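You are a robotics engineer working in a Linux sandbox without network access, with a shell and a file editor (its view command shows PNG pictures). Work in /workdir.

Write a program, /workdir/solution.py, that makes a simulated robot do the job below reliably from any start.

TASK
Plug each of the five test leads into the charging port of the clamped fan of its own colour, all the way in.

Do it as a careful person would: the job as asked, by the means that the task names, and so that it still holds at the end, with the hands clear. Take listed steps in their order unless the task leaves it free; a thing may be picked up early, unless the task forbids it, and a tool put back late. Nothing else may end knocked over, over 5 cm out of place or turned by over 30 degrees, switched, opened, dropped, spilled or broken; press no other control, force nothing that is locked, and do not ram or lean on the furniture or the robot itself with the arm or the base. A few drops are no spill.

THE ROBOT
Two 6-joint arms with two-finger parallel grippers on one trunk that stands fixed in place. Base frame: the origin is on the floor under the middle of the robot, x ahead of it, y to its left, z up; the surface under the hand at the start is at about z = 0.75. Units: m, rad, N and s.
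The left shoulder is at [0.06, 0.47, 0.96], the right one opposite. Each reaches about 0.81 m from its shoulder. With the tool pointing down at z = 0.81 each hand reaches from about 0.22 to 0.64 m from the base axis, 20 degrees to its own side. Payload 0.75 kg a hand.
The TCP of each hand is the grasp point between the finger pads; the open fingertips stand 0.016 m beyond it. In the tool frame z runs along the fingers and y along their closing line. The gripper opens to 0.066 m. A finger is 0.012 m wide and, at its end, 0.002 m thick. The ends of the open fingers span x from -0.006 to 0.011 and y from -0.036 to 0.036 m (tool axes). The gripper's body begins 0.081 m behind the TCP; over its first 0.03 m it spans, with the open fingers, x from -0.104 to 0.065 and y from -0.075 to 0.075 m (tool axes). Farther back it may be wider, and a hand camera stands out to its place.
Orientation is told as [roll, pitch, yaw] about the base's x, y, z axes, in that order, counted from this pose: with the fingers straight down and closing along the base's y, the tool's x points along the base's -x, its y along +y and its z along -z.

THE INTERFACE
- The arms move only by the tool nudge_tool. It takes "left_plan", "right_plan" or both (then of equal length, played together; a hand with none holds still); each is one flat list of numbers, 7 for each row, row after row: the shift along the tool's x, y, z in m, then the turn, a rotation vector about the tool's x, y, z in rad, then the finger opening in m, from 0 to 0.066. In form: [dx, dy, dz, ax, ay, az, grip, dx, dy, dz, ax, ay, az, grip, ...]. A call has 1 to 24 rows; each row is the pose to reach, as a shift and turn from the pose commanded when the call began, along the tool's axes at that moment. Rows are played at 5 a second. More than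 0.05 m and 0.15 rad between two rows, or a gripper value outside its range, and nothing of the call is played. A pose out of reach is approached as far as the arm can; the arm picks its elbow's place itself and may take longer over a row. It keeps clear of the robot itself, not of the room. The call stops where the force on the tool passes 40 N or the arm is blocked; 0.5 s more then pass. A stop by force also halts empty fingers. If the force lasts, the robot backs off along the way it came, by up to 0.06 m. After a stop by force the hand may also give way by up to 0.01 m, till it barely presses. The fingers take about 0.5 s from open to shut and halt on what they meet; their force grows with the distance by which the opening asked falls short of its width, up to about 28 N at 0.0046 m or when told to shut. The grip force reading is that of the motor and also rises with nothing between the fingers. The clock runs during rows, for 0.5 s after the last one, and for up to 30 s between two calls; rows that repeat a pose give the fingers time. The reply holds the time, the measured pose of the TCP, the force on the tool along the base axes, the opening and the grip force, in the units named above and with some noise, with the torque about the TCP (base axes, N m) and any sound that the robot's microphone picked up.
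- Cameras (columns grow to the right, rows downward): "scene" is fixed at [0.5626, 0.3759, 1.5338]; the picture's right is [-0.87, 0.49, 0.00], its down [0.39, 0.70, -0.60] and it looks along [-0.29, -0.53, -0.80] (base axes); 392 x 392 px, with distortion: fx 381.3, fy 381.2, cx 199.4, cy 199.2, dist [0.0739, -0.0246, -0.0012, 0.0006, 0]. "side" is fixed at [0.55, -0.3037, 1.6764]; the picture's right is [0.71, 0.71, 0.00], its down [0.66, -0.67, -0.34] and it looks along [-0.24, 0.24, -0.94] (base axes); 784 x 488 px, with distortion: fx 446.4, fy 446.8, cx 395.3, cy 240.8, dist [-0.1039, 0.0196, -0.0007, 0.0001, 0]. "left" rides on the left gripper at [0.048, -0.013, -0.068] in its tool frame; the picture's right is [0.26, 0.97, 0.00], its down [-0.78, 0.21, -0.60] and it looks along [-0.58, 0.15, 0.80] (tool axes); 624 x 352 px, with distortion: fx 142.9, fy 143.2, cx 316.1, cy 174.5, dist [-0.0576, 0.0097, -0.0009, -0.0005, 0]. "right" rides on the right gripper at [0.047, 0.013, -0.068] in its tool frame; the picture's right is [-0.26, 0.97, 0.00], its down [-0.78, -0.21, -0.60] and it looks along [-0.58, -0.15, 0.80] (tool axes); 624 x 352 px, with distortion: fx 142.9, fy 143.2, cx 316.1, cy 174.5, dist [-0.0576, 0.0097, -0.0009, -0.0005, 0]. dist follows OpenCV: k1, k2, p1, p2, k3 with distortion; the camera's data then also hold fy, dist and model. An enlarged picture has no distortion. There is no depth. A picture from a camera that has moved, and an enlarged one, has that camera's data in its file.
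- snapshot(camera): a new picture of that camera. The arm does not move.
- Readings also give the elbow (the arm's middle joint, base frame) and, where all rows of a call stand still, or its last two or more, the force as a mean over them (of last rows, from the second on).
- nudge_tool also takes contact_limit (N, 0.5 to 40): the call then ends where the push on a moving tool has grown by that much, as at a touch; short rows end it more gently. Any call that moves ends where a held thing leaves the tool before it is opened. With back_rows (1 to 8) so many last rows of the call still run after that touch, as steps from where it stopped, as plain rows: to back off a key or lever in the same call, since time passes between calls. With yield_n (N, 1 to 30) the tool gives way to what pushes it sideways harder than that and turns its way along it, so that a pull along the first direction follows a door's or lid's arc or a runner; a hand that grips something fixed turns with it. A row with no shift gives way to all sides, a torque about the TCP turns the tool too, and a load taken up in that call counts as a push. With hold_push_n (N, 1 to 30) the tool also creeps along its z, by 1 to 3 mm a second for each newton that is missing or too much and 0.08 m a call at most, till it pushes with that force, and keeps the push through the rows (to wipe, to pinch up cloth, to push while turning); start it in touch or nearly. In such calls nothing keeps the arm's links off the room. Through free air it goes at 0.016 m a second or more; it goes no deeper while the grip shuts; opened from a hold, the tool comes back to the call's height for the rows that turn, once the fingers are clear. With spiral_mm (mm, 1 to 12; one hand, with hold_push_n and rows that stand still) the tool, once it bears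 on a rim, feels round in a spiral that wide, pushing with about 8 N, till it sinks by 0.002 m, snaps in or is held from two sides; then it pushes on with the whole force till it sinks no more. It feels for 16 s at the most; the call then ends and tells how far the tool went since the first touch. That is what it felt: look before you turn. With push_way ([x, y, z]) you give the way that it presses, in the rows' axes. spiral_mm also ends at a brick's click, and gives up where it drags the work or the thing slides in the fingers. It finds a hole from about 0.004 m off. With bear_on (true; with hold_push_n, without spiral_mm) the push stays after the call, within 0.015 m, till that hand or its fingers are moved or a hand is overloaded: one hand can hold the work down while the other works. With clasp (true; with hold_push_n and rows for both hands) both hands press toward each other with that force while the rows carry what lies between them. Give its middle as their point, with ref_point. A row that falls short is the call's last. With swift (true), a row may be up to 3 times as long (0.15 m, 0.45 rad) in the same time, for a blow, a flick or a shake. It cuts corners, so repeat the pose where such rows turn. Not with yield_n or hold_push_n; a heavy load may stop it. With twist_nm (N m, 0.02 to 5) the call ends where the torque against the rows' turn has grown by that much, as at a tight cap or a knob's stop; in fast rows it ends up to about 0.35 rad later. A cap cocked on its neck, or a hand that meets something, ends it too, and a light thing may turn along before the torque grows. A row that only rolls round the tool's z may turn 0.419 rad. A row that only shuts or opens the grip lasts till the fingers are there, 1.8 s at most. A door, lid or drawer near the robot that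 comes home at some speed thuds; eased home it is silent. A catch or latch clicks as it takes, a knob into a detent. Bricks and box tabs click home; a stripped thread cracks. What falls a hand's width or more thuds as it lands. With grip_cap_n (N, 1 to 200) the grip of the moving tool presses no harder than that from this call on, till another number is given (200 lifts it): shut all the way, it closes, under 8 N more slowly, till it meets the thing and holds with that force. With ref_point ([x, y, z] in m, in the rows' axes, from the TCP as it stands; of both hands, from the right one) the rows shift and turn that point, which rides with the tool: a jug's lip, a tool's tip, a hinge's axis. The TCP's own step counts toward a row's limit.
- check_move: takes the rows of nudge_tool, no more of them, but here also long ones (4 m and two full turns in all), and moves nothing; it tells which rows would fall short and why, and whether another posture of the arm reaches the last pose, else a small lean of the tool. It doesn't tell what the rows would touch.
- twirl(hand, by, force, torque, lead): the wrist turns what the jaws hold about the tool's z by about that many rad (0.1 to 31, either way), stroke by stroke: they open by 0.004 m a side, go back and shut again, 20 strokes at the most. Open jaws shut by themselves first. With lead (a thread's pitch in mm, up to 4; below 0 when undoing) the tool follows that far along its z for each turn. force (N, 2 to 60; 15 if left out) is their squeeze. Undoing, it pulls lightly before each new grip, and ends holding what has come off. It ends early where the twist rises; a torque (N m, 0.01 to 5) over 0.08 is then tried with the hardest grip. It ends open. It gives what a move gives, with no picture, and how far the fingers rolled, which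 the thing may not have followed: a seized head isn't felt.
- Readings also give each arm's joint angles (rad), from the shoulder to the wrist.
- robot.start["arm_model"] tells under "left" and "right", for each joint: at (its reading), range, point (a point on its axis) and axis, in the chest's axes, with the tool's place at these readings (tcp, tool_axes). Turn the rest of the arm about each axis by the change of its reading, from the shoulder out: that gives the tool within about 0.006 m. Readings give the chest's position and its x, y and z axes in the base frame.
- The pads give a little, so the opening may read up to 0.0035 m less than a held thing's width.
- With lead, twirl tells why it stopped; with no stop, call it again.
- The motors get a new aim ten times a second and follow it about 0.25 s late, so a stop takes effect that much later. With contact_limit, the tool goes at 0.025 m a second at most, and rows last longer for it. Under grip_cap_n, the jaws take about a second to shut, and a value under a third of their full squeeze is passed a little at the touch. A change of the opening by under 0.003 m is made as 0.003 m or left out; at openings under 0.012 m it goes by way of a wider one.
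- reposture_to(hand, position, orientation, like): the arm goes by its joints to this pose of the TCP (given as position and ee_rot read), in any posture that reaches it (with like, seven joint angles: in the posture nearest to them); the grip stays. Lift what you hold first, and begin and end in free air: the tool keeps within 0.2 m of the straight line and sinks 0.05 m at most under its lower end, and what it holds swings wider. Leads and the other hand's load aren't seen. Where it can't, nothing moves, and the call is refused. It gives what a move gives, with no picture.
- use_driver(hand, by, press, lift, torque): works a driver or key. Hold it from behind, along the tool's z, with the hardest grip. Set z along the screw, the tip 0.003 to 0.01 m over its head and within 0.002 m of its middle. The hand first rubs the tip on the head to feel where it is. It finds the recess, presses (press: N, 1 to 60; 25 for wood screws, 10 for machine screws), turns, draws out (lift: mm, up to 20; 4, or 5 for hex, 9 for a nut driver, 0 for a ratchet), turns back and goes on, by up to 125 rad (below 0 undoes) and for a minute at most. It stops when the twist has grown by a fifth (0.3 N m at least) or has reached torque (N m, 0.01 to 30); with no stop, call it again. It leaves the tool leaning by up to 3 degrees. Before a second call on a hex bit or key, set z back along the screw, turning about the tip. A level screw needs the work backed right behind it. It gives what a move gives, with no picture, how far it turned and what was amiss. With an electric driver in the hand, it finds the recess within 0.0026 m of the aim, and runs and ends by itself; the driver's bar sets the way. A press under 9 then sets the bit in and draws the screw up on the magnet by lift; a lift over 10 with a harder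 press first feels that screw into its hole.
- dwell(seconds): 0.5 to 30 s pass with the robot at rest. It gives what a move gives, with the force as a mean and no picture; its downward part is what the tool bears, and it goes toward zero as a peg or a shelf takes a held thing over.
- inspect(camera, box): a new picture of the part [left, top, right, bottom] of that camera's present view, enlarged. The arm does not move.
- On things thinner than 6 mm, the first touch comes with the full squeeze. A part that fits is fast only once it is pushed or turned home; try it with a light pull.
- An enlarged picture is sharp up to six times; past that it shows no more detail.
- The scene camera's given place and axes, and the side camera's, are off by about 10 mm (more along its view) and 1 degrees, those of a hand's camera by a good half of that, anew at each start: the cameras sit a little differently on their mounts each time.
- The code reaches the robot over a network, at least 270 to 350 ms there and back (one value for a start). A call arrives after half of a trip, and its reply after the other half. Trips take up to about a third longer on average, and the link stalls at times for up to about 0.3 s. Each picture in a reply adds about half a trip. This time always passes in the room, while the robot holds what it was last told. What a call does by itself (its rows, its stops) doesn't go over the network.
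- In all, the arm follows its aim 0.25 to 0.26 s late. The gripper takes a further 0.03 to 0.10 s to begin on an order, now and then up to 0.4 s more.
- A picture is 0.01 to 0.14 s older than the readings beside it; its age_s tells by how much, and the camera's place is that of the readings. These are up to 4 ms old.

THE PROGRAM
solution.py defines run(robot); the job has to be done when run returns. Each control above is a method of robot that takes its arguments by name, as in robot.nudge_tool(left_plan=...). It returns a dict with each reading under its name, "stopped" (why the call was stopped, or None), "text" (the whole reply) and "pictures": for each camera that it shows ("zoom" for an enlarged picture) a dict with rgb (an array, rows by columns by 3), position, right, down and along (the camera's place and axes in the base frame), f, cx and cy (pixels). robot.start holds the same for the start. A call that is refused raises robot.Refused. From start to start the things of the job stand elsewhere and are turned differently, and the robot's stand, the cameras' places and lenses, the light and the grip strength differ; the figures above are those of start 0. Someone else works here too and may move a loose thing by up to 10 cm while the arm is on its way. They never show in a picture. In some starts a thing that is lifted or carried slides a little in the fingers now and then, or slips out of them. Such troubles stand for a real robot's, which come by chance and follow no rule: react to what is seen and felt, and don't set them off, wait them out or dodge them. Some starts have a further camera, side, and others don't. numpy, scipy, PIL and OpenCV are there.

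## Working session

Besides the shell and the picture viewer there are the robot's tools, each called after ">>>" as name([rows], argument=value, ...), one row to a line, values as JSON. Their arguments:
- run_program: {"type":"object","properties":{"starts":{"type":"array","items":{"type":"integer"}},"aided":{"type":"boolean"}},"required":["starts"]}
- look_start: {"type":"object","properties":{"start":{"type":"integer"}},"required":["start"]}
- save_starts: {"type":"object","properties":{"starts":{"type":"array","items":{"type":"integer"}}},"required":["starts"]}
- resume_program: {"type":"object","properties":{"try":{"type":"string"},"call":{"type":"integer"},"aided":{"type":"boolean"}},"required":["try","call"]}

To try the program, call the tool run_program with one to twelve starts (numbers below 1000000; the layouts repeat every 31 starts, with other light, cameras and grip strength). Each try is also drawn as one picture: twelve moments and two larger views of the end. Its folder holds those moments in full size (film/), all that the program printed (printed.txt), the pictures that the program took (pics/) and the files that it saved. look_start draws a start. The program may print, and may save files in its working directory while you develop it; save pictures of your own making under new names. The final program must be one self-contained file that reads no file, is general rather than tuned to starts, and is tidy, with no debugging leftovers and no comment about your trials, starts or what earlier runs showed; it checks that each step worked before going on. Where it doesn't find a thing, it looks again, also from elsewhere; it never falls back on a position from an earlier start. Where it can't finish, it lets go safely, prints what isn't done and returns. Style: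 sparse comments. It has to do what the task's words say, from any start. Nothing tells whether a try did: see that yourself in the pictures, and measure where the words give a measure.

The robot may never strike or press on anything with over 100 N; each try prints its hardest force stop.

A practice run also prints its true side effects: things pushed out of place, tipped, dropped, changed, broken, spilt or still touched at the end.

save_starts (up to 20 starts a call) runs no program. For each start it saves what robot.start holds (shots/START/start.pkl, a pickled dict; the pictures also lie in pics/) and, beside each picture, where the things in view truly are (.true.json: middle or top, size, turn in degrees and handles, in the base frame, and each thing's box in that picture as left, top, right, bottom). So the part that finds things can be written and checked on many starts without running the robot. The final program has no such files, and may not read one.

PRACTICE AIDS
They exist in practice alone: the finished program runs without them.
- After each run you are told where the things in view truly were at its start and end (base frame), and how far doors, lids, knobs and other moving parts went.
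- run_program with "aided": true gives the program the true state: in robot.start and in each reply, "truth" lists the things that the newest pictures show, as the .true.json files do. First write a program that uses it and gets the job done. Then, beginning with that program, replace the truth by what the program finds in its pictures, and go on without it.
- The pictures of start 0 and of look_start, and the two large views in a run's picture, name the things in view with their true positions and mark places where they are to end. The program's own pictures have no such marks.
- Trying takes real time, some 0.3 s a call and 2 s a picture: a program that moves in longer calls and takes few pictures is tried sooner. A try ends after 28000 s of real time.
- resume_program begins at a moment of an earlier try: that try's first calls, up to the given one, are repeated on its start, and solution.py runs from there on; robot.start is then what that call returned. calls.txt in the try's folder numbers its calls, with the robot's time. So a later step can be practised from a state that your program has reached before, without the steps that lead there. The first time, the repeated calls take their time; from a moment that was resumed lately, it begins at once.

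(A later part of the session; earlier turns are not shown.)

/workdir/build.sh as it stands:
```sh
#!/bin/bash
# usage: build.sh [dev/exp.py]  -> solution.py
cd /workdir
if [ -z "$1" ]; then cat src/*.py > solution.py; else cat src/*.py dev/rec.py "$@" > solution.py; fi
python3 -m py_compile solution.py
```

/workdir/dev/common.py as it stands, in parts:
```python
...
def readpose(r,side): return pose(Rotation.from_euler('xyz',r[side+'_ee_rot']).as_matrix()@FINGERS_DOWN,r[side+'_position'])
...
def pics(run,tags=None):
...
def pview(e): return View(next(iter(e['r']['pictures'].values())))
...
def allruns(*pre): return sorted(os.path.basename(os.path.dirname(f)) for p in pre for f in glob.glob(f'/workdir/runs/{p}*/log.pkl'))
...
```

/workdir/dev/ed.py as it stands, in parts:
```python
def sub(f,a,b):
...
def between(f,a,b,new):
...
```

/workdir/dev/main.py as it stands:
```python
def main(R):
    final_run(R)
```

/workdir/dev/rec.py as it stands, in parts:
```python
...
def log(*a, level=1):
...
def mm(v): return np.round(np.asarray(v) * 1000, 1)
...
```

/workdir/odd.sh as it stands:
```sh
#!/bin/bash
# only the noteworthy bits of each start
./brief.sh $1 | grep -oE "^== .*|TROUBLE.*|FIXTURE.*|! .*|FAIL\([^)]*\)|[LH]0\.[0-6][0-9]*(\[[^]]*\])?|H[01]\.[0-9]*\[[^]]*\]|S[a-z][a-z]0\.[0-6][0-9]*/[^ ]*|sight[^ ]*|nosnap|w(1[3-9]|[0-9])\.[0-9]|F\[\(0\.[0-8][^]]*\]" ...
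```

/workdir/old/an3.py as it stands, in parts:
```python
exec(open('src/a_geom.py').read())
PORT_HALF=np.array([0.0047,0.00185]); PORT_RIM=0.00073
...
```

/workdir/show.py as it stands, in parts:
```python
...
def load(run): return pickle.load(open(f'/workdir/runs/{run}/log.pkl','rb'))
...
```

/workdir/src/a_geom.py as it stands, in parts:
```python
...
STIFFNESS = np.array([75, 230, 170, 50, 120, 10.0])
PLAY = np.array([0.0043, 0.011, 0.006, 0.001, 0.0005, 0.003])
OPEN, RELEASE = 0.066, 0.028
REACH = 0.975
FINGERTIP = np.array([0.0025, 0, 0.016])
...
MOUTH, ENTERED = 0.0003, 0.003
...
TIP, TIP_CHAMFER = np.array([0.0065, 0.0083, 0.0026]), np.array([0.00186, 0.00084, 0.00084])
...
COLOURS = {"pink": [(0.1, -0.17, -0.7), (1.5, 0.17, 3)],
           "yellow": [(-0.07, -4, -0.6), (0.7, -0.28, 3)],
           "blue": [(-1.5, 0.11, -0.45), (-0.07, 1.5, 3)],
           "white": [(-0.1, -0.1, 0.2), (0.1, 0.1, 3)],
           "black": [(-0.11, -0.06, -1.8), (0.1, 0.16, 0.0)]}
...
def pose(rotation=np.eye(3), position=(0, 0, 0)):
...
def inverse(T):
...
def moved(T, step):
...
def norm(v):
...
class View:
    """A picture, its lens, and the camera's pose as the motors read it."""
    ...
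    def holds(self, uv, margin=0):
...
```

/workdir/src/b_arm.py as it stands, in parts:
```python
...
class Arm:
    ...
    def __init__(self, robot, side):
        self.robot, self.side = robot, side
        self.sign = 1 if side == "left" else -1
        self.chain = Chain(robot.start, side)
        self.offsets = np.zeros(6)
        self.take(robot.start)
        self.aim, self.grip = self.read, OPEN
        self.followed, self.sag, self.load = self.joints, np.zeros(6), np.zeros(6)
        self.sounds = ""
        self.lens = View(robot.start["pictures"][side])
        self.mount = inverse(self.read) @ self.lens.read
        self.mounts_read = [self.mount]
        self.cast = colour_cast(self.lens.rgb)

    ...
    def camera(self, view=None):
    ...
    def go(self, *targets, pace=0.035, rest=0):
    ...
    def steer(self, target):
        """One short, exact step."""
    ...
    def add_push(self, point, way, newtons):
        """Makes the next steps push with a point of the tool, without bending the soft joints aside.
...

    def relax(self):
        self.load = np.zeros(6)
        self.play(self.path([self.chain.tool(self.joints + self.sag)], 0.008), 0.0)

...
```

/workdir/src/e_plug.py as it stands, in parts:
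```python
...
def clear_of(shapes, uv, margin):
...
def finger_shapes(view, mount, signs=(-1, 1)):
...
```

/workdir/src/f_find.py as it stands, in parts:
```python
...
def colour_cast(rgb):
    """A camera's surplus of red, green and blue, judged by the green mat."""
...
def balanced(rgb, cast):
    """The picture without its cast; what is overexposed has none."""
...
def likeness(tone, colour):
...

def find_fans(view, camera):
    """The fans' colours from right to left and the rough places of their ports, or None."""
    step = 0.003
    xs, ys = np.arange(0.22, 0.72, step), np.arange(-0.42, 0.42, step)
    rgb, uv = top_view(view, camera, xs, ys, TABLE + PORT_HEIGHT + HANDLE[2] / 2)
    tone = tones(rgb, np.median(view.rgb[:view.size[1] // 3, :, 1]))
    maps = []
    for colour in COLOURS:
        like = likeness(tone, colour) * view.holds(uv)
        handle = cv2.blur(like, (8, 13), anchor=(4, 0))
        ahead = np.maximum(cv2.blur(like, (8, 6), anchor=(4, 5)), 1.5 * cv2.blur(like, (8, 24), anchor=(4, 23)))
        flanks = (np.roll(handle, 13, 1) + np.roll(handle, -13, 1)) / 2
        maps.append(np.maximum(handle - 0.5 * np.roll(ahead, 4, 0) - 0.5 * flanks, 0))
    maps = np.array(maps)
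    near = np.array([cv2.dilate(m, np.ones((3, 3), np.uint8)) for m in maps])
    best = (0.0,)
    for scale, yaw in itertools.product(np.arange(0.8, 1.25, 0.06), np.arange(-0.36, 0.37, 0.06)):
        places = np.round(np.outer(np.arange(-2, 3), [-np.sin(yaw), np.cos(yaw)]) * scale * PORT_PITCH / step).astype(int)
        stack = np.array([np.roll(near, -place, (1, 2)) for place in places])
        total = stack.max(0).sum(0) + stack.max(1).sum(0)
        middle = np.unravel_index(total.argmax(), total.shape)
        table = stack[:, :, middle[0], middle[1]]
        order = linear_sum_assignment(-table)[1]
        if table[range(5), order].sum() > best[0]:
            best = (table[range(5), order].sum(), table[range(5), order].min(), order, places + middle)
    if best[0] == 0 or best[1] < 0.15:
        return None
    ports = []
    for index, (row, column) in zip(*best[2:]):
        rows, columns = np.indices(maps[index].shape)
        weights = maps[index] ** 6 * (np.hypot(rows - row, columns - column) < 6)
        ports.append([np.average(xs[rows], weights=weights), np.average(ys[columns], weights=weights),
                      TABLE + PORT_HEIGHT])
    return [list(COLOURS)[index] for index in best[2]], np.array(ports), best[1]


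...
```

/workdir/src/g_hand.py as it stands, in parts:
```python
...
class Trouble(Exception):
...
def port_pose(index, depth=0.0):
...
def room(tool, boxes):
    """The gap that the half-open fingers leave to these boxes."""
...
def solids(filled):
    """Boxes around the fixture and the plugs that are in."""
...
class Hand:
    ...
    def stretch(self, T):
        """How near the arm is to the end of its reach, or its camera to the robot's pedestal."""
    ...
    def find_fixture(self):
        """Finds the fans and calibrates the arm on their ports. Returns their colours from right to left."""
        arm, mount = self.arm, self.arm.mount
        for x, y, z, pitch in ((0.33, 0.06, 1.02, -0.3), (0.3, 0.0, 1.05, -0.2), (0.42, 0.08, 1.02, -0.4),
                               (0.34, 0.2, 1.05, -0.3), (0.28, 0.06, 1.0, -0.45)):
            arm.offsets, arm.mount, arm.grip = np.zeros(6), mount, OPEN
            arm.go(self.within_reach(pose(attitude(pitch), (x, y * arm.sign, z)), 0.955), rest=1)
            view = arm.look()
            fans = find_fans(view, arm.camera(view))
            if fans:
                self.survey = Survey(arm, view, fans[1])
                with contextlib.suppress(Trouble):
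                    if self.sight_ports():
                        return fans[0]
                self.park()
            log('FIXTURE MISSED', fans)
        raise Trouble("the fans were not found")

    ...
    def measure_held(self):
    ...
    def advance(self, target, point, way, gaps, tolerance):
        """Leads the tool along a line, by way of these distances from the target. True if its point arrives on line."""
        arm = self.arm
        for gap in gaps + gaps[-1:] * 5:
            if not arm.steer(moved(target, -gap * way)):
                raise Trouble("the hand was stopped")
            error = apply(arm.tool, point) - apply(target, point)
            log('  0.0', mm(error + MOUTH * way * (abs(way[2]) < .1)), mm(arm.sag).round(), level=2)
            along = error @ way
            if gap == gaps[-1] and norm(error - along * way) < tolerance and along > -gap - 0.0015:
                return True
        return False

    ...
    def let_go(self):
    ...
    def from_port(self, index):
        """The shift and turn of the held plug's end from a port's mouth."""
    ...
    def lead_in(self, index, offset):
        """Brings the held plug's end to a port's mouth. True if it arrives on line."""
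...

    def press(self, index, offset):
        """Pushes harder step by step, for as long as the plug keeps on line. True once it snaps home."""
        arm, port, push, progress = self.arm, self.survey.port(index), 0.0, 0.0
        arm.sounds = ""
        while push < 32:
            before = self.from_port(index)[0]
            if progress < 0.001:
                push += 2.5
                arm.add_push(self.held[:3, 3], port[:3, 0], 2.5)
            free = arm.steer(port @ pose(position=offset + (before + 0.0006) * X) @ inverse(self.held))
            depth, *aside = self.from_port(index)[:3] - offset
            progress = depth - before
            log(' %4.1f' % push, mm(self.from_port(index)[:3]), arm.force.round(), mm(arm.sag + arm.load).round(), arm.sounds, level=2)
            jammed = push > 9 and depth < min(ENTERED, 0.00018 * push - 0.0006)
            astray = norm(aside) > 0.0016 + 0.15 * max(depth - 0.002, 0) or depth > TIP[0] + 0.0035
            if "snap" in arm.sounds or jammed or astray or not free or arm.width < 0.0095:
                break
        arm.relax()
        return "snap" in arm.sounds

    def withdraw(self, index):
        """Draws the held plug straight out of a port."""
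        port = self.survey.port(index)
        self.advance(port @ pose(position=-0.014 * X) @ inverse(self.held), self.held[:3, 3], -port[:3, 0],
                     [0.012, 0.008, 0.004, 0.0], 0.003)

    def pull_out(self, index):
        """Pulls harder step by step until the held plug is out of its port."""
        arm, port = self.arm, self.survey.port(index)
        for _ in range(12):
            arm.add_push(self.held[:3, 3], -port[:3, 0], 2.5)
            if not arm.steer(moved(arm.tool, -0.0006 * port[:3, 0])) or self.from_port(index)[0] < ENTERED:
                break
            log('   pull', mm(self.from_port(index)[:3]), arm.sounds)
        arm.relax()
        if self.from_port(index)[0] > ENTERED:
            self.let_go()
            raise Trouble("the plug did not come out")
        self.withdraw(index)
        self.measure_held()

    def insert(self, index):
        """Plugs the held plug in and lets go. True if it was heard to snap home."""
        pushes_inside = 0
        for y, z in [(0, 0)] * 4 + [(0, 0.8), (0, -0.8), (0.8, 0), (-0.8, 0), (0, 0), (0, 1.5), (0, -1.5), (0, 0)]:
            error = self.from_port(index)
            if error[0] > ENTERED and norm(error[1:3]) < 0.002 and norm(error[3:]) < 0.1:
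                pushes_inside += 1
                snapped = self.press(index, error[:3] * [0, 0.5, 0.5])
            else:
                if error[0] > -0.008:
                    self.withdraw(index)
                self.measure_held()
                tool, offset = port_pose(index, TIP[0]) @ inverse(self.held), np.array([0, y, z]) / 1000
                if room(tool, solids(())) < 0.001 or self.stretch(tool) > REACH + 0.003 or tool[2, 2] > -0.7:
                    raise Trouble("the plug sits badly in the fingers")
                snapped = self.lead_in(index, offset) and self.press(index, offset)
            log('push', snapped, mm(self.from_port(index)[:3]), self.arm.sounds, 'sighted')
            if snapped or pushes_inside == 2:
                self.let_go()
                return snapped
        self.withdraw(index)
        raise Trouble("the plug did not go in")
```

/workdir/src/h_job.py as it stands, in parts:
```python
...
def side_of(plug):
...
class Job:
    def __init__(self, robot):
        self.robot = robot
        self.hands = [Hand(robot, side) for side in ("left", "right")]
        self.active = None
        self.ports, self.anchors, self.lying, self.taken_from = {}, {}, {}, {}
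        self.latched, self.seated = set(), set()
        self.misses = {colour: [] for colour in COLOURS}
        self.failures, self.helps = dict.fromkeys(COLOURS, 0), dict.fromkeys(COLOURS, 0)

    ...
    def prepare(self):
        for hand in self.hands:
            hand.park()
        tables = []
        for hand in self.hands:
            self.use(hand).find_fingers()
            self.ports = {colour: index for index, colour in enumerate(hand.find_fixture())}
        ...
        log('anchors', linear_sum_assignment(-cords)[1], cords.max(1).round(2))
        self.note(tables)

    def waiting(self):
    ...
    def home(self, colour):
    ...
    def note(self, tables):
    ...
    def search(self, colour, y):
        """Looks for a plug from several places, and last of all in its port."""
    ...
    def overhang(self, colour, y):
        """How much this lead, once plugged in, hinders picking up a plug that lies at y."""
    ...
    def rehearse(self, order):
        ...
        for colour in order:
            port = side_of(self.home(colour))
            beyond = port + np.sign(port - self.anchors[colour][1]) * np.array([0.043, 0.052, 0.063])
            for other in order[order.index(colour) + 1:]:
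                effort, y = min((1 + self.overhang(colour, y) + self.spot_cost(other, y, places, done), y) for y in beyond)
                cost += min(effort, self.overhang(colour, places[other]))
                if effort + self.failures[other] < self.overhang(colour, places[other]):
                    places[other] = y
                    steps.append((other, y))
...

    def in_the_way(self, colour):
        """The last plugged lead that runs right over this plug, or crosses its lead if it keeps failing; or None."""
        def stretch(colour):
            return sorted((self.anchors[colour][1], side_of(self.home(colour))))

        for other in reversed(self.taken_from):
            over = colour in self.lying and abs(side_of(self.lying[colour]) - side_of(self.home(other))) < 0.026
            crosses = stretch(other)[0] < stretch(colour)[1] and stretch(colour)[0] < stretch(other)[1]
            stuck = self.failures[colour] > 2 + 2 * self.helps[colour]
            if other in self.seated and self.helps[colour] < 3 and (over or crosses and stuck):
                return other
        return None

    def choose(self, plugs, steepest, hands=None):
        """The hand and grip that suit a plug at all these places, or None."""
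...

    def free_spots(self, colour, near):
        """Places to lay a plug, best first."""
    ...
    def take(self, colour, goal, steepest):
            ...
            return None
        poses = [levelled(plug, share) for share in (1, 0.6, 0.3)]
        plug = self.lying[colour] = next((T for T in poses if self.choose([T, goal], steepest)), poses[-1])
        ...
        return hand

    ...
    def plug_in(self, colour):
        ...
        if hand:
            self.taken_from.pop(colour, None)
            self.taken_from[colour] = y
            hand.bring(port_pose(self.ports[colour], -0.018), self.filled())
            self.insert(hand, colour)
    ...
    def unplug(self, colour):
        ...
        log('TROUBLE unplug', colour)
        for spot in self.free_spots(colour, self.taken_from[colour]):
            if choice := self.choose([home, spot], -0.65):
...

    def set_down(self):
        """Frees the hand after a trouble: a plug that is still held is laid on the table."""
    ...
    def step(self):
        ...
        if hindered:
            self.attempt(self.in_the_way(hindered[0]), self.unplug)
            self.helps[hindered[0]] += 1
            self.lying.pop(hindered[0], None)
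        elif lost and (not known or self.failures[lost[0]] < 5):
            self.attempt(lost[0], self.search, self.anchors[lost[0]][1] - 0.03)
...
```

View /workdir/v/a.png

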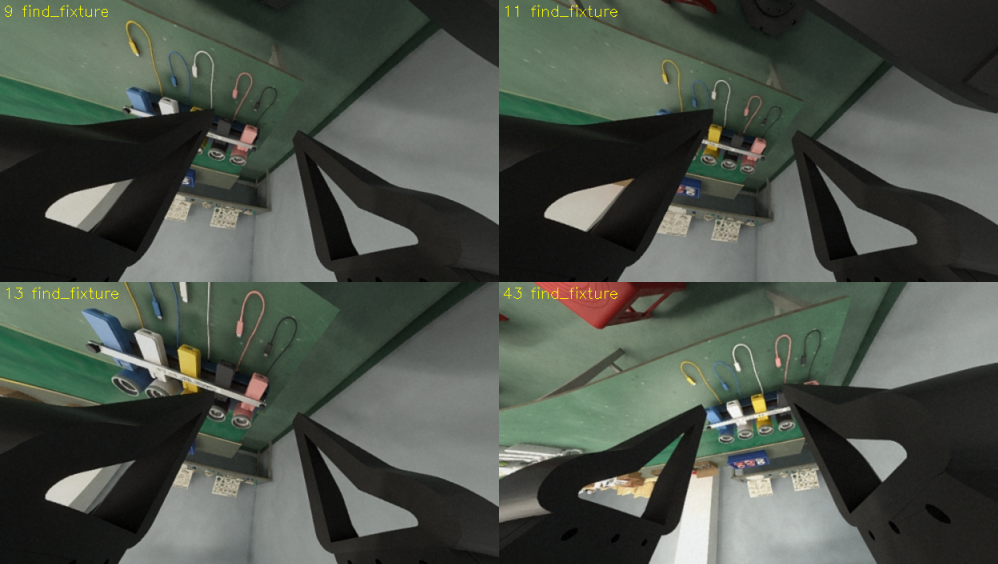

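```bash
cd /workdir; cat dev/ed.py; python3 - <<'E'
from dev.ed import *
sub('a_geom.py','''PLAY = np.array([0.0043, 0.011, 0.006, 0.001, 0.0005, 0.003])
''','''PLAY = np.array([0.0043, 0.011, 0.006, 0.001, 0.0005, 0.003])
WRIST_DRIFT = 0.00126
''')
sub('b_arm.py','''    def relax(self):''','''    def drift(self, newtons):
        """How far the reading moves aside under such a push; this grows with the error of the wrist's bend."""
        return WRIST_DRIFT * self.sign * self.offsets[4] * newtons * Y

    def relax(self):''')
sub('b_arm.py','''            short = re.search(r"out of reach.*?row (\\d+)", reply["text"])
''','''            self.short = short = re.search(r"out of reach.*?row (\\d+)", reply["text"])
''')
sub('b_arm.py','''        self.sounds = ""
''','''        self.sounds, self.short = "", None
''')
sub('g_hand.py','''            if not arm.steer(moved(target, -gap * way)):
''','''            if not arm.steer(moved(target, -gap * way)) or arm.short:
''')
between('g_hand.py','    def press(self','    def withdraw(','''    def press(self, index, offset):
        """Pushes harder step by step, for as long as the plug keeps on line. True once it snaps home.

        Once the plug is inside, the port guides it and the arm follows."""
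        arm, port, push, progress = self.arm, self.survey.port(index), 0.0, 0.0
        arm.sounds = ""
        error = self.from_port(index)[:3] - offset
        while push < 32:
            if progress < 0.001:
                push += 2.5
                arm.add_push(self.held[:3, 3], port[:3, 0], 2.5)
            line, slack = offset + arm.drift(push), 0.001 * (error[0] > ENTERED)
            step = np.r_[error[0] + 0.0006, np.clip(error[1:], -slack, slack) * [1, 0]]
            free = arm.steer(port @ pose(position=line + step) @ inverse(self.held))
            before, error = error, self.from_port(index)[:3] - line
            progress = error[0] - before[0]
            log(' %4.1f' % push, mm(error + offset), arm.force.round(), mm(arm.sag + arm.load).round(), arm.sounds, level=2)
            jammed = push > 9 and error[0] < min(ENTERED, 0.00018 * push - 0.0006)
            astray = norm(error[1:]) > 0.0016 + 1.2 * slack or error[0] > TIP[0] + 0.0035
            if "snap" in arm.sounds or jammed or astray or not free or arm.width < 0.0095:
                break
        arm.relax()
        return "snap" in arm.sounds

''')
between('g_hand.py','    def insert(self','        self.withdraw(index)\n        raise Trouble("the plug did not go in")','''    def insert(self, index):
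        """Plugs the held plug in and lets go. True if it was heard to snap home, False if it only seems home."""
        inside = False
        for y, z in [(0, 0)] * 3 + [(0.7, 0), (-0.7, 0), (0, 0.8), (0, -0.8), (0, 0), (1.3, 0), (-1.3, 0), (0, 1.5), (0, -1.5)]:
            error = self.from_port(index)
            inside = not inside and error[0] > ENTERED and norm(error[1:3]) < 0.002 and norm(error[3:]) < 0.1
            if inside:
                snapped = self.press(index, error[:3] * [0, 0.5, 0.5])
            else:
                if error[0] > -0.008:
                    self.withdraw(index)
                self.measure_held()
                tool, offset = port_pose(index, TIP[0]) @ inverse(self.held), np.array([0, y, z]) / 1000
                if room(tool, solids(())) < 0.001 or self.stretch(tool) > REACH + 0.003 or tool[2, 2] > -0.7:
                    raise Trouble("the plug sits badly in the fingers")
                snapped = self.lead_in(index, offset) and self.press(index, offset)
            log('push', snapped, mm(self.from_port(index)[:3]), self.arm.sounds, 'sighted')
            if snapped or inside and self.from_port(index)[0] > TIP[0] - 0.001:
                self.let_go()
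                return snapped
''')
sub('f_find.py','def find_fans(view, camera):','def find_fans(view, camera, mount):')
sub('f_find.py','''    maps = []
    for colour in COLOURS:
        like = likeness(tone, colour) * view.holds(uv)
''','''    visible = view.holds(uv) & clear_of(finger_shapes(view, mount), uv, 0)
    maps = []
    for colour in COLOURS:
        like = likeness(tone, colour) * visible
''')
sub('g_hand.py','find_fans(view, arm.camera(view))','find_fans(view, arm.camera(view), mount)')
E
sed -n '/def insert/,$p' src/g_hand.py | tail -8
cat > dev/t_fans.py <<'E'
from dev.common import *
out=[]
for run in allruns(*sys.argv[1:]):
    L=load(run); P0=L[0]['r']['pictures']
    for i,e in pics(run,['find_fixture']):
        s=e['kw']['camera']; v=pview(e); v.rgb=balanced(v.rgb,colour_cast(View(P0[s]).rgb)); v.width=e['r'].get(s+'_width',.066)
        mount=inverse(readpose(L[0]['r'],s))@View(P0[s]).read
        f=find_fans(v,v.read,mount); out.append((f[2] if f else 0,run[-7:],s[0],f and ''.join(c[2] for c in f[0])))
print(sorted((round(float(a),2),*b) for a,*b in out)[:16]); print(len(out),set(o[3] for o in out))
E
python3 -m dev.t_fans 031 032 033 035 037
```

```text
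def sub(f,a,b):
    f='/workdir/src/'+f; s=open(f).read(); assert s.count(a)==1,(f,a,s.count(a)); open(f,'w').write(s.replace(a,b))
def between(f,a,b,new):
    f='/workdir/src/'+f; s=open(f).read(); i=s.index(a); j=s.index(b,i) if b else len(s); open(f,'w').write(s[:i]+new+s[j:])
                    raise Trouble("the plug sits badly in the fingers")
                snapped = self.lead_in(index, offset) and self.press(index, offset)
            log('push', snapped, mm(self.from_port(index)[:3]), self.arm.sounds, 'sighted')
            if snapped or inside and self.from_port(index)[0] > TIP[0] - 0.001:
                self.let_go()
                return snapped
        self.withdraw(index)
        raise Trouble("the plug did not go in")
[(0.0, 'start12', 'l', None), (0.25, 'start12', 'l', 'uilan'), (0.31, 'start12', 'r', 'uilan'), (0.4, 'start62', 'r', 'uilan'), (0.52, 'start14', 'l', 'uilan'), (0.52, 'start62', 'r', 'uilan'), (0.57, 'start62', 'l', 'uilan'), (0.58, 'start14', 'r', 'uilan'), (0.58, 'start62', 'l', 'uilan'), (0.67, 'start69', 'l', 'uilan'), (0.73, 'start66', 'l', 'uilan'), (0.78, 'start66', 'r', 'uilan'), (0.81, 'start38', 'l', 'uilan'), (0.82, 'start15', 'r', 'uilan'), (0.82, 'start70', 'l', 'uilan'), (0.83, 'start15', 'l', 'uilan')]
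56 {None, 'uilan'}
```

```bash
cd /workdir; python3 - <<'E'
from dev.ed import *
sub('f_find.py','def find_fans(view, camera, mount):\n    """The fans\' colours from right to left and the rough places of their ports, or None."""','def find_fans(view, camera, mount, least):\n    """The fans\' colours from right to left and their ports\' rough places; None if one scores below `least`."""')
sub('f_find.py','best[1] < 0.15:','best[1] < least:')
sub('f_find.py',', np.array(ports), best[1]',', np.array(ports)')
between('g_hand.py','        for x, y, z, pitch in ((0.33','            arm.offsets, arm.mount, arm.grip','''        stations = ((0.33, 0.06, 1.02, -0.3), (0.42, 0.08, 1.02, -0.4), (0.3, 0.0, 1.05, -0.2), (0.34, 0.2, 1.05, -0.3),
                    (0.28, 0.06, 1.0, -0.45), (0.38, 0.04, 1.04, -0.35))
        for attempt, (x, y, z, pitch) in enumerate(stations):
''')
sub('g_hand.py','find_fans(view, arm.camera(view), mount)','find_fans(view, arm.camera(view), mount, 0.35 - 0.04 * attempt)')
E
./build.sh dev/main.py
```

```text
(no output)
```

>>> run_program(starts=[48,43,44,45,47], aided=true)

```text
start 48: the program ran to its end; ended at 500 s after 321 calls; force stops 0; side effects: none; picture: runs/038_start48/film.png
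truly, at the start (base frame, m): black test lead middle [0.351, 0.178, 0.753]; black plug middle [0.345, 0.152, 0.754], turned -89.0 degrees; pink test lead middle [0.36, 0.111, 0.753]; pink plug middle [0.373, 0.094, 0.754], turned -91.0 degrees; white test lead middle [0.355, -0.001, 0.753]; white plug middle [0.36, -0.037, 0.754], turned -82.0 degrees; blue test lead middle [0.348, -0.055, 0.753]; blue plug middle [0.331, -0.074, 0.754], turned -96.0 degrees; yellow test lead middle [0.352, -0.165, 0.753]; yellow plug middle [0.349, -0.203, 0.754], turned -82.0 degrees
truly, at the end (base frame, m): black test lead middle [0.371, 0.134, 0.79]; black plug middle [0.391, 0.08, 0.817], turned -90.0 degrees; pink test lead middle [0.38, 0.153, 0.781]; pink plug middle [0.391, 0.16, 0.817], turned -90.0 degrees; white test lead middle [0.37, -0.026, 0.789]; white plug middle [0.391, -0.08, 0.817], turned -90.0 degrees; blue test lead middle [0.373, -0.108, 0.791]; blue plug middle [0.391, -0.16, 0.816], turned -90.0 degrees; yellow test lead middle [0.39, -0.06, 0.775]; yellow plug middle [0.391, 0.0, 0.817], turned -90.0 degrees
All five leads are plugged in.

start 43: the program ran to its end; ended at 497 s after 315 calls; force stops 0; side effects: none; picture: runs/038_start43/film.png
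truly, at the start (base frame, m): black test lead middle [0.456, 0.13, 0.753]; black plug middle [0.465, 0.106, 0.754], turned -89.0 degrees; pink test lead middle [0.452, 0.051, 0.753]; pink plug middle [0.45, 0.031, 0.754], turned -84.0 degrees; white test lead middle [0.448, -0.047, 0.753]; white plug middle [0.43, -0.085, 0.754], turned -88.0 degrees; blue test lead middle [0.461, -0.121, 0.753]; blue plug middle [0.482, -0.145, 0.754], turned -85.0 degrees; yellow test lead middle [0.447, -0.203, 0.753]; yellow plug middle [0.429, -0.235, 0.754], turned -82.0 degrees
truly, at the end (base frame, m): black test lead middle [0.47, 0.083, 0.789]; black plug middle [0.491, 0.03, 0.817], turned -90.0 degrees; pink test lead middle [0.48, 0.101, 0.784]; pink plug middle [0.491, 0.11, 0.817], turned -90.0 degrees; white test lead middle [0.472, -0.073, 0.792]; white plug middle [0.491, -0.13, 0.817], turned -90.0 degrees; blue test lead middle [0.47, -0.155, 0.788]; blue plug middle [0.491, -0.21, 0.817], turned -90.0 degrees; yellow test lead middle [0.49, -0.11, 0.776]; yellow plug middle [0.491, -0.05, 0.817], turned -90.0 degrees
All five leads are plugged in.

start 44: the program ran to its end; ended at 590 s after 357 calls; force stops 0; side effects: none; picture: runs/038_start44/film.png
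truly, at the start (base frame, m): black test lead middle [0.408, 0.235, 0.753]; black plug middle [0.421, 0.211, 0.754], turned -94.0 degrees; pink test lead middle [0.4, 0.156, 0.753]; pink plug middle [0.389, 0.132, 0.754], turned -94.0 degrees; white test lead middle [0.4, 0.061, 0.753]; white plug middle [0.393, 0.029, 0.754], turned -90.0 degrees; blue test lead middle [0.415, 0.0, 0.753]; blue plug middle [0.438, -0.016, 0.754], turned -95.0 degrees; yellow test lead middle [0.4, -0.101, 0.753]; yellow plug middle [0.396, -0.133, 0.754], turned -88.0 degrees
truly, at the end (base frame, m): black test lead middle [0.42, 0.183, 0.788]; black plug middle [0.441, 0.13, 0.817], turned -90.0 degrees; pink test lead middle [0.43, 0.2, 0.784]; pink plug middle [0.441, 0.21, 0.817], turned -90.0 degrees; white test lead middle [0.421, 0.024, 0.788]; white plug middle [0.441, -0.03, 0.817], turned -90.0 degrees; blue test lead middle [0.419, -0.056, 0.786]; blue plug middle [0.441, -0.11, 0.817], turned -90.0 degrees; yellow test lead middle [0.44, -0.01, 0.775]; yellow plug middle [0.441, 0.05, 0.817], turned -90.0 degrees
All five leads are plugged in.

start 45: the program ran to its end; ended at 520 s after 322 calls; force stops 0; side effects: none; picture: runs/038_start45/film.png
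truly, at the start (base frame, m): black test lead middle [0.301, 0.111, 0.753]; black plug middle [0.294, 0.07, 0.754], turned -91.0 degrees; pink test lead middle [0.299, 0.046, 0.753]; pink plug middle [0.286, 0.019, 0.754], turned -86.0 degrees; white test lead middle [0.307, -0.052, 0.753]; white plug middle [0.32, -0.091, 0.754], turned -92.0 degrees; blue test lead middle [0.305, -0.109, 0.753]; blue plug middle [0.311, -0.131, 0.754], turned -90.0 degrees; yellow test lead middle [0.3, -0.22, 0.753]; yellow plug middle [0.286, -0.268, 0.754], turned -88.0 degrees
truly, at the end (base frame, m): black test lead middle [0.321, 0.084, 0.789]; black plug middle [0.341, 0.03, 0.817], turned -90.0 degrees; pink test lead middle [0.33, 0.099, 0.784]; pink plug middle [0.341, 0.11, 0.817], turned -90.0 degrees; white test lead middle [0.321, -0.077, 0.789]; white plug middle [0.341, -0.13, 0.817], turned -90.0 degrees; blue test lead middle [0.321, -0.158, 0.79]; blue plug middle [0.341, -0.21, 0.817], turned -90.0 degrees; yellow test lead middle [0.34, -0.11, 0.777]; yellow plug middle [0.341, -0.05, 0.817], turned -90.0 degrees
All five leads are plugged in.

start 47: the program ran to its end; ended at 541 s after 343 calls; force stops 0; side effects: none; picture: runs/038_start47/film.png
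truly, at the start (base frame, m): black test lead middle [0.362, 0.091, 0.753]; black plug middle [0.379, 0.079, 0.754], turned -83.0 degrees; pink test lead middle [0.351, -0.001, 0.753]; pink plug middle [0.348, -0.025, 0.754], turned -86.0 degrees; white test lead middle [0.347, -0.093, 0.753]; white plug middle [0.329, -0.131, 0.754], turned -91.0 degrees; blue test lead middle [0.347, -0.15, 0.753]; blue plug middle [0.323, -0.16, 0.754], turned -86.0 degrees; yellow test lead middle [0.35, -0.248, 0.753]; yellow plug middle [0.343, -0.277, 0.754], turned -87.0 degrees
truly, at the end (base frame, m): black test lead middle [0.37, 0.034, 0.79]; black plug middle [0.39, -0.02, 0.817], turned -90.0 degrees; pink test lead middle [0.38, 0.05, 0.784]; pink plug middle [0.391, 0.06, 0.817], turned -90.0 degrees; white test lead middle [0.371, -0.124, 0.789]; white plug middle [0.391, -0.18, 0.817], turned -90.0 degrees; blue test lead middle [0.373, -0.205, 0.791]; blue plug middle [0.391, -0.26, 0.817], turned -90.0 degrees; yellow test lead middle [0.389, -0.161, 0.775]; yellow plug middle [0.391, -0.1, 0.817], turned -90.0 degrees
All five leads are plugged in.
```

```bash
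cd /workdir; ./odd.sh 038 | cut -c1-600; python3 -m dev.t_push 038 | cut -c1-120; grep -h -E '^\[[0-9]+\] (left|right) ' runs/038_*/full.txt | cut -c1-140 | sed 's/blue white yellow black pink//'
```

```text
038_start43 H0.68 
038_start44 H0.69 FAIL(-0.3,0.9,0.4) 
038_start45 L0.0 L0.0 
038_start47 FAIL(0.2,-0.5,0.9) H0.62 
038_start48 
8_3 blu r S 14 (0.3,-0.2) (0.3,-0.2) (-1.0,-0.0) | -0.7 -0.4 0.4 2.2 3.1 3.6 3.9 7.4
8_3 whi r S 16 (0.8,0.2) (0.8,0.2) (0.3,0.2) | -0.7 0.8 1.3 1.5 2.0 3.4 3.5 4.2 7.4
8_3 bla l S 14 (0.2,-0.2) (0.2,-0.2) (0.3,-0.2) | 0.1 1.6 1.9 2.8 3.8 4.2 5.1 8.0
8_3 pin l S 15 (-0.7,-0.1) (-0.7,-0.1) (-0.4,-0.1) | -0.6 0.8 1.2 1.6 1.7 3.2 3.9 7.0
8_3 yel r S 14 (0.5,0.5) (0.5,0.5) (0.3,-0.2) | -0.4 1.5 1.9 2.8 3.7 4.1 4.4 8.0
8_4 blu r S 15 (0.2,-0.2) (0.2,0.2) (-0.4,-0.0) | -0.5 1.5 1.7 2.3 2.7 2.9 4.2 8.0
8_4 whi r S 11 (0.8,0.3) (0.9,0.4) (0.9,0.4) | -0.3
8_4 whi r S 14 (0.2,0.4) (0.2,0.4) (0.4,0.5) | -0.9 0.1 0.8 1.3 2.9 3.3 3.9 7.0
8_4 bla l S 16 (-0.3,-0.2) (-0.3,-0.2) (0.1,-0.3) | -0.0 1.3 1.7 2.3 2.7 3.4 3.9 4.2 4.7 8.3
8_4 pin l S 16 (-0.3,-0.4) (-0.3,-0.4) (0.8,-0.3) | -0.3 0.1 0.2 2.4 2.6 3.1 3.5 4.2 7.8
8_4 yel r S 16 (1.8,0.5) (-0.3,0.1) (0.2,0.3) | -1.2 0.7 0.9 1.2 1.9 3.6 7.1
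8_5 blu r S 14 (0.2,0.1) (0.2,0.1) (-0.6,0.1) | -0.0 0.7 1.4 2.2 2.8 3.7 4.0 4.7 7.6
8_5 whi r S 15 (0.2,0.3) (0.2,0.3) (0.1,0.0) | -0.5 0.2 1.4 1.7 2.1 2.7 3.5 4.1 7.6
8_5 bla l S 15 (-0.4,-0.2) (-0.4,-0.2) (0.6,-0.4) | -0.9 0.7 1.3 2.3 4.1 4.6 4.9 8.1
8_5 pin l S 15 (0.8,-0.2) (0.8,-0.2) (0.2,-0.4) | -0.0 1.3 1.5 1.7 2.4 4.0 4.5 8.1
8_5 yel r S 15 (-0.0,-0.2) (-0.0,-0.2) (-0.3,-0.2) | -0.2 1.4 1.9 2.6 3.0 4.3 4.5 8.3
8_7 blu r S 15 (0.3,-0.3) (0.3,-0.3) (-0.6,-0.2) | -0.1 1.3 2.2 2.4 2.6 3.6 4.1 4.6 8.2
8_7 whi r S 14 (0.1,-0.1) (0.1,-0.1) (0.1,-0.0) | -0.6 0.3 0.8 2.0 2.3 3.0 3.8 7.3
8_7 bla l F 11 (-1.0,-0.4) (-0.5,0.9) (-0.5,0.9) | 0.1
8_7 bla l S 18 (-0.0,1.0) (0.8,0.3) (-0.2,1.3) | 1.4 2.9 3.7 4.3 5.2 5.4 6.0 6.5 6.8 9.4
8_7 pin l S 17 (-1.9,0.5) (-0.8,0.3) (0.1,1.0) | -0.3 0.1 0.9 1.4 3.0 3.7 7.0
8_7 yel r S 15 (-0.3,-0.2) (-0.3,-0.2) (0.1,-0.3) | -0.3 0.9 1.8 1.9 2.4 3.9 4.2 7.8
8_8 blu r S 15 (-0.0,-0.4) (-0.0,-0.4) (-0.4,0.3) | -0.4 0.2 0.7 2.4 4.1 4.4 4.9 7.9
8_8 whi r S 14 (0.6,0.1) (0.6,0.1) (0.5,0.4) | -0.5 0.4 0.8 1.7 3.2 3.1 3.6 7.3
8_8 bla l S 16 (-0.5,-0.1) (-0.5,-0.1) (1.0,-0.8) | -0.1 1.1 1.6 2.1 2.8 3.4 3.7 4.2 4.8 8.3
8_8 pin l S 14 (0.1,-0.3) (0.1,-0.3) (-0.4,-0.2) | -0.7 1.2 1.6 2.0 2.3 3.2 3.9 7.4
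8_8 yel r S 17 (0.9,-0.1) (0.0,0.1) (0.5,-0.1) | -0.9 0.5 0.9 1.5 1.6 3.5 7.0
[28] left  7 7 [ 0.1  0.2  4.5 46.5  5.2 95.3] [493.6 -61.1 816.5  -4.1]
[58] right  7 7 [  1.    0.1   0.3  -9.4 -45.6   3.3] [511.7 -50.8 816.5   2.9]
[29] left  8 8 [ -0.4   0.3   1.5  15.7 -21.1  12.9] [455.   47.2 816.5  -1.7]
[60] right  8 8 [-0.2  2.  -4.6 26.  66.4 17.3] [437.6  54.7 816.6   4. ]
[29] left  8 8 [ -0.4   0.4   3.5  -0.4 -16.8 -92.4] [356.1 -49.5 816.5   5.5]
[61] right  9 9 [ -1.1  -3.4   3.   29.6  66.6 -41. ] [337.1 -46.1 816.5   6.8]
[29] left  8 8 [ -2.2  -2.1  -5.   25.7 -40.6 -21.3] [ 408.4 -105.   816.6  -12.6]
[61] right  9 9 [-1.5 -4.3  6.7 45.8 19.7 -0.6] [393.9 -94.1 816.5   8.7]
[29] left  8 8 [   0.2    3.6   -3.9  -19.4 -100.   -40.2] [425.    2.8 816.6   0.6]
[59] right  8 8 [-1.3 -5.3  8.1 43.6 29.4 80.6] [390.1   6.  816.5  10.4]
```

```bash
cd /workdir; grep -vE '^\[[0-9]+\] +([0-9]+\.[0-9] |pull|!)' runs/038_start45/full.txt | grep -E 'seen|lying|TAKE|plan' | cut -c1-100 | head -30; grep -vE '^\[[0-9]+\] +([0-9]+\.[0-9] |pull|!)' runs/038_start47/full.txt | sed -n '/TAKE black/,/seated black/p' | cut -c1-100
```

```text
[64]   seen black 0.96 [-57.  121.5] 0.0
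[64]   seen white 0.53 [-33.  -43.5] 0.0
[64]   seen pink 0.97 [-67.5  66. ] 0.0
[64]   seen blue 1.0 [-42.  -82.5] 0.0
[64]   seen yellow 1.0 [ -67.5 -217.5] 0.0
[77]   seen white 0.54 [-67.5  69. ] 0.0
[77] plan 2.91 blue white pink>17 black pink yellow
[77] TAKE blue right pitch 0.35 to [   6.5 -160.     0. ]
[84] lying 0.89 [-41.4 -80.8  -0.6] [-0.01 -0.    0.  ]
[117] plan 2.88 white pink>17 black pink yellow
[117] TAKE white right pitch 0.15 to [  6.5 -80.    0. ]
[123] lying 0.0 [-66.1  69.   -0.5] [ 0.01 -0.01 -3.08]
[125] lying 0.0 [-66.   69.   -0.3] [ 0.   -0.01 -3.08]
[127]   seen white 0.98 [-31.5 -43.5] -0.2
[127] plan 1.88 white pink>17 black pink yellow
[127] TAKE white right pitch 0.35 to [  6.5 -80.    0. ]
[133] lying 0.96 [-32.7 -41.2  -0.2] [-0.   -0.01 -0.03]
[165] plan 1.88 pink>17 black pink yellow
[165] TAKE pink left pitch 0.35 to [-37.5  17.  -62.2]
[169] lying 0.98 [-66.   69.2  -0.4] [-0.01  0.    0.07]
[188]   seen pink 0.92 [-58.5  15. ] 0.0
[188] plan 0.3 black pink yellow
[188] TAKE black left pitch 0.35 to [ 6.5 80.   0. ]
[194] lying 0.98 [-57.6 120.5  -0.6] [ 0.01 -0.   -0.02]
[227] plan 0.3 pink yellow
[227] TAKE pink left pitch 0.35 to [  6.5 160.    0. ]
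[233] lying 0.95 [-56.4  16.2  -0.4] [-0.  0. -0.]
[265] plan 0.2 yellow
[265] TAKE yellow right pitch 0.15 to [6.5 0.  0. ]
[272] lying 0.97 [ -65.7 -218.6   -0.3] [-0.01 -0.01  0.03]
[185] TAKE black left pitch 0.35 to [ 6.5 80.   0. ]
[189] sight True [0.1 0.9]
[192] lying 0.83 [-23.5 179.8  -0.4] [ 0.01 -0.01  0.13]
[199] pick [ 0.  -1.4  1.4] 0.0114
[201] held 0.89 [  0.3  -0.1   1.    4.  -19.7 -13.5] 0.0114
[203] held 0.8 [  0.5   0.2  -0.1   3.1 -23.9   2.2] 0.011
[214] push False [ 0.2 -0.5  0.9]  sighted
[219] held 0.62 [  0.7  -0.3   0.8  -8.  -63.  -19.9] 0.011
[238] push True [9.3 0.  0.2] heard: snap sighted
[245] seated black 0.88 0.21 [ 0.6 -0.1 -0.8 10.1 44.  17.4]
```

```bash
cd /workdir; cat > dev/t_slide.py <<'E'
import re,sys,glob,numpy as np
nums=lambda s:[float(x) for x in re.findall(r'-?\d+\.?\d*',s)]
N=0
for d in sorted(g for p in sys.argv[1:] for g in glob.glob(f'/workdir/runs/{p}_*')):
    k=0; s=int(d.split('start')[-1]); out=[]
    for l in open(d+'/full.txt'):
        n,t=l.rstrip().split('] ',1); w=t.split()
        if w[0]=='TROUBLE': break
        if w[0]=='TAKE': col=w[1]
        if w[0]=='pick': k=0; w0=nums(t)[-1]
        if w[0]=='push': k=9
        if w[0]=='held':
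            k+=1; v=nums(t); N+=k==2
            if k==2 and (max(abs(v[1]),abs(v[3]))>.8 or abs(v[5])>35 or abs(v[7]-w0)>.00025) or k==1 and (max(abs(v[1]),abs(v[3]))>2.5 or abs(v[5])>90 or abs(v[7]-w0)>.00025): out.append(f'{col}{k} dx{v[1]} dz{v[3]} p{v[5]:.0f} w{w0*1e3:.1f}>{v[7]*1e3:.1f}')
    if out: print(d[-11:].lstrip('/'),s%31,out)
print(N)
E
python3 -m dev.t_slide 02[6-9] 03*
```

```text
Traceback (most recent call last):
  File "/workdir/dev/t_slide.py", line 6, in <module>
    for l in open(d+'/full.txt'):
             ~~~~^^^^^^^^^^^^^^^
FileNotFoundError: [Errno 2] No such file or directory: '/workdir/runs/026_start0/full.txt'
```

```bash
cd /workdir; python3 -m dev.t_slide 027 028 029 030 031 032 033 034 035 036 037 038 2>&1 | cut -c1-200
```

```text
030_start4 4 ['yellow2 dx0.3 dz0.8 p-64 w11.2>11.2']
032_start10 10 ['black2 dx0.9 dz-0.1 p-32 w11.2>11.2']
032_start36 5 ['pink2 dx-0.3 dz0.3 p-3 w11.6>11.2', 'yellow1 dx-1.0 dz-5.3 p194 w11.2>11.2']
032_start38 7 ['pink2 dx-0.1 dz5.6 p-386 w11.2>11.2']
033_start36 5 ['white2 dx-0.0 dz0.1 p-5 w11.6>11.2']
033_start39 8 ['pink1 dx0.3 dz-0.3 p-14 w11.2>12.1']
033_start62 0 ['pink2 dx-0.7 dz0.9 p-31 w11.2>11.2']
033_start63 1 ['blue1 dx0.8 dz0.4 p-18 w11.6>11.2', 'blue2 dx0.1 dz-0.0 p-3 w11.6>11.2']
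034_start33 2 ['blue2 dx0.4 dz0.1 p-41 w11.2>11.2', 'black2 dx0.6 dz-1.2 p-46 w11.2>11.2']
035_start66 4 ['blue2 dx0.0 dz-0.0 p-1 w11.4>11.0']
035_start67 5 ['black1 dx1.3 dz1.0 p-3 w11.4>12.2', 'pink2 dx-0.1 dz0.6 p-51 w11.4>11.4', 'yellow2 dx-0.2 dz1.7 p-83 w11.4>11.4']
035_start70 8 ['white2 dx0.0 dz-1.5 p-15 w11.2>11.2', 'pink2 dx0.6 dz-0.5 p-70 w11.2>11.2', 'yellow2 dx-0.3 dz1.2 p-56 w11.6>11.2']
035_start71 9 ['yellow2 dx-1.1 dz0.7 p8 w11.4>11.4']
036_start33 2 ['blue2 dx0.4 dz0.5 p-76 w11.2>11.2']
036_start64 2 ['black2 dx0.9 dz-0.2 p-27 w11.2>11.2']
037_start13 13 ['blue2 dx0.3 dz0.6 p-50 w11.1>11.1']
037_start15 15 ['blue2 dx-0.0 dz0.0 p0 w11.5>11.2']
038_start47 16 ['black2 dx0.5 dz-0.1 p-24 w11.4>11.0']
038_start48 17 ['blue2 dx0.1 dz0.4 p-38 w11.2>11.2']
189
```

```bash
cd /workdir; mkdir -p old/src_038; cp src/*.py old/src_038/; python3 - <<'E'
from dev.ed import *
between('h_job.py','    def in_the_way(self','    def choose(','''    def in_the_way(self, colour):
        """The lead to take out again for a plug that keeps failing beside it, or None.

        A lead that covers the place where that one would go comes out first."""
        if colour not in self.lying or not self.seated or self.failures[colour] < 3 + 3 * self.helps[colour]:
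            return None
        gap, nearest = min((abs(side_of(self.lying[colour]) - side_of(self.home(other))), other) for other in self.seated)
        origin = self.origins.get(nearest, self.anchors[nearest][1])
        covering = [other for other in self.seated if other != nearest and self.overhang(other, origin) > 3]
        return (covering + [nearest])[0] if gap < 0.06 else None

''')
sub('h_job.py','''            beyond = port + np.sign(port - self.anchors[colour][1]) * np.array([0.043, 0.052, 0.063])
''','''            beyond = port + np.sign(port - self.anchors[colour][1]) * np.array([0.043, 0.052, 0.063])
            beyond = np.r_[beyond, -0.223, 0.223]
''')
sub('h_job.py','''                cost += min(effort, self.overhang(colour, places[other]))
                if effort + self.failures[other] < self.overhang(colour, places[other]):
''','''                hindrance = self.overhang(colour, places[other]) * (1 + 9 * self.helps[other])
                cost += min(effort, hindrance)
                if effort + self.failures[other] < hindrance:
''')
sub('h_job.py','self.lying, self.taken_from = {}','self.lying, self.origins = {}')
sub('h_job.py','''            self.taken_from.pop(colour, None)
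            self.taken_from[colour] = y
''','''            self.origins[colour] = y
''')
sub('h_job.py','self.free_spots(colour, self.taken_from[colour])','self.free_spots(colour, self.origins.get(colour, self.anchors[colour][1]))')
sub('h_job.py','''            self.attempt(self.in_the_way(hindered[0]), self.unplug)
            self.helps[hindered[0]] += 1
            self.lying.pop(hindered[0], None)
''','''            self.clear_way(hindered[0])
''')
sub('h_job.py','''    def set_down(self):''','''    def clear_way(self, colour):
        y = side_of(self.lying[colour])
        for _ in range(2):
            other = self.in_the_way(colour)
            self.attempt(other, self.unplug)
            if abs(side_of(self.home(other)) - y) < 0.06:
                break
        self.helps[colour] += 1
        self.lying.pop(colour, None)

    def set_down(self):''')
sub('h_job.py','for share in (1, 0.6, 0.3)]','for share in (1, 0.6, 0.3)[self.failures[colour] // 2 % 3:]]')
E
sed -n '/def step/,/def work/p' src/h_job.py
```

```text
    def step(self):
        """Does the next thing. False if there is nothing left to try."""
        hopeful = [colour for colour in self.waiting() if self.failures[colour] < 9]
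        lost = [colour for colour in hopeful if colour not in self.lying]
        known = [colour for colour in hopeful if colour in self.lying]
        hindered = [colour for colour in hopeful if self.in_the_way(colour)]
        if hindered:
            self.clear_way(hindered[0])
        elif lost and (not known or self.failures[lost[0]] < 5):
            self.attempt(lost[0], self.search, self.anchors[lost[0]][1] - 0.03)
        elif known:
            cost, steps = min(map(self.rehearse, itertools.permutations(known)), key=lambda plan: plan[0])
            log('plan', round(cost, 2), ' '.join(c + ('' if y is None else '>%d' % (y * 1000)) for c, y in steps))
            colour, y = steps[0]
            if y is None:
                self.attempt(colour, self.plug_in)
            else:
                self.attempt(colour, self.move, [lying_at(SPOT_X, y)])
        return bool(hopeful)

    def work(self):
```

```bash
cd /workdir; python3 - <<'E'
from dev.ed import *
between('h_job.py','    def in_the_way(self','    def choose(','''    def in_the_way(self, colour):
        """The leads to take out again for a plug that keeps failing: the one beside it, after any that cross that one."""
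        if colour not in self.lying or not self.seated or self.failures[colour] < 3 + 3 * self.helps[colour]:
            return []
        gap, nearest = min((abs(side_of(self.lying[colour]) - side_of(self.home(other))), other) for other in self.seated)
        crossing = [other for other in self.seated - {nearest} if self.overhang(other, self.origins[nearest]) > 3]
        return crossing + [nearest] if gap < 0.06 else []

''')
between('h_job.py','    def clear_way(self','    def set_down(','')
sub('h_job.py','''            self.clear_way(hindered[0])
''','''            for other in self.in_the_way(hindered[0]):
                self.attempt(other, self.unplug)
            self.helps[hindered[0]] += 1
            self.lying.pop(hindered[0], None)
''')
sub('h_job.py','self.free_spots(colour, self.origins.get(colour, self.anchors[colour][1]))','self.free_spots(colour, self.origins[colour])')
sub('h_job.py','''        self.note(tables)
''','''        self.origins = {colour: anchor[1] for colour, anchor in self.anchors.items()}
        self.note(tables)
''')
E
./build.sh dev/drop.py
```

```text
(no output)
```

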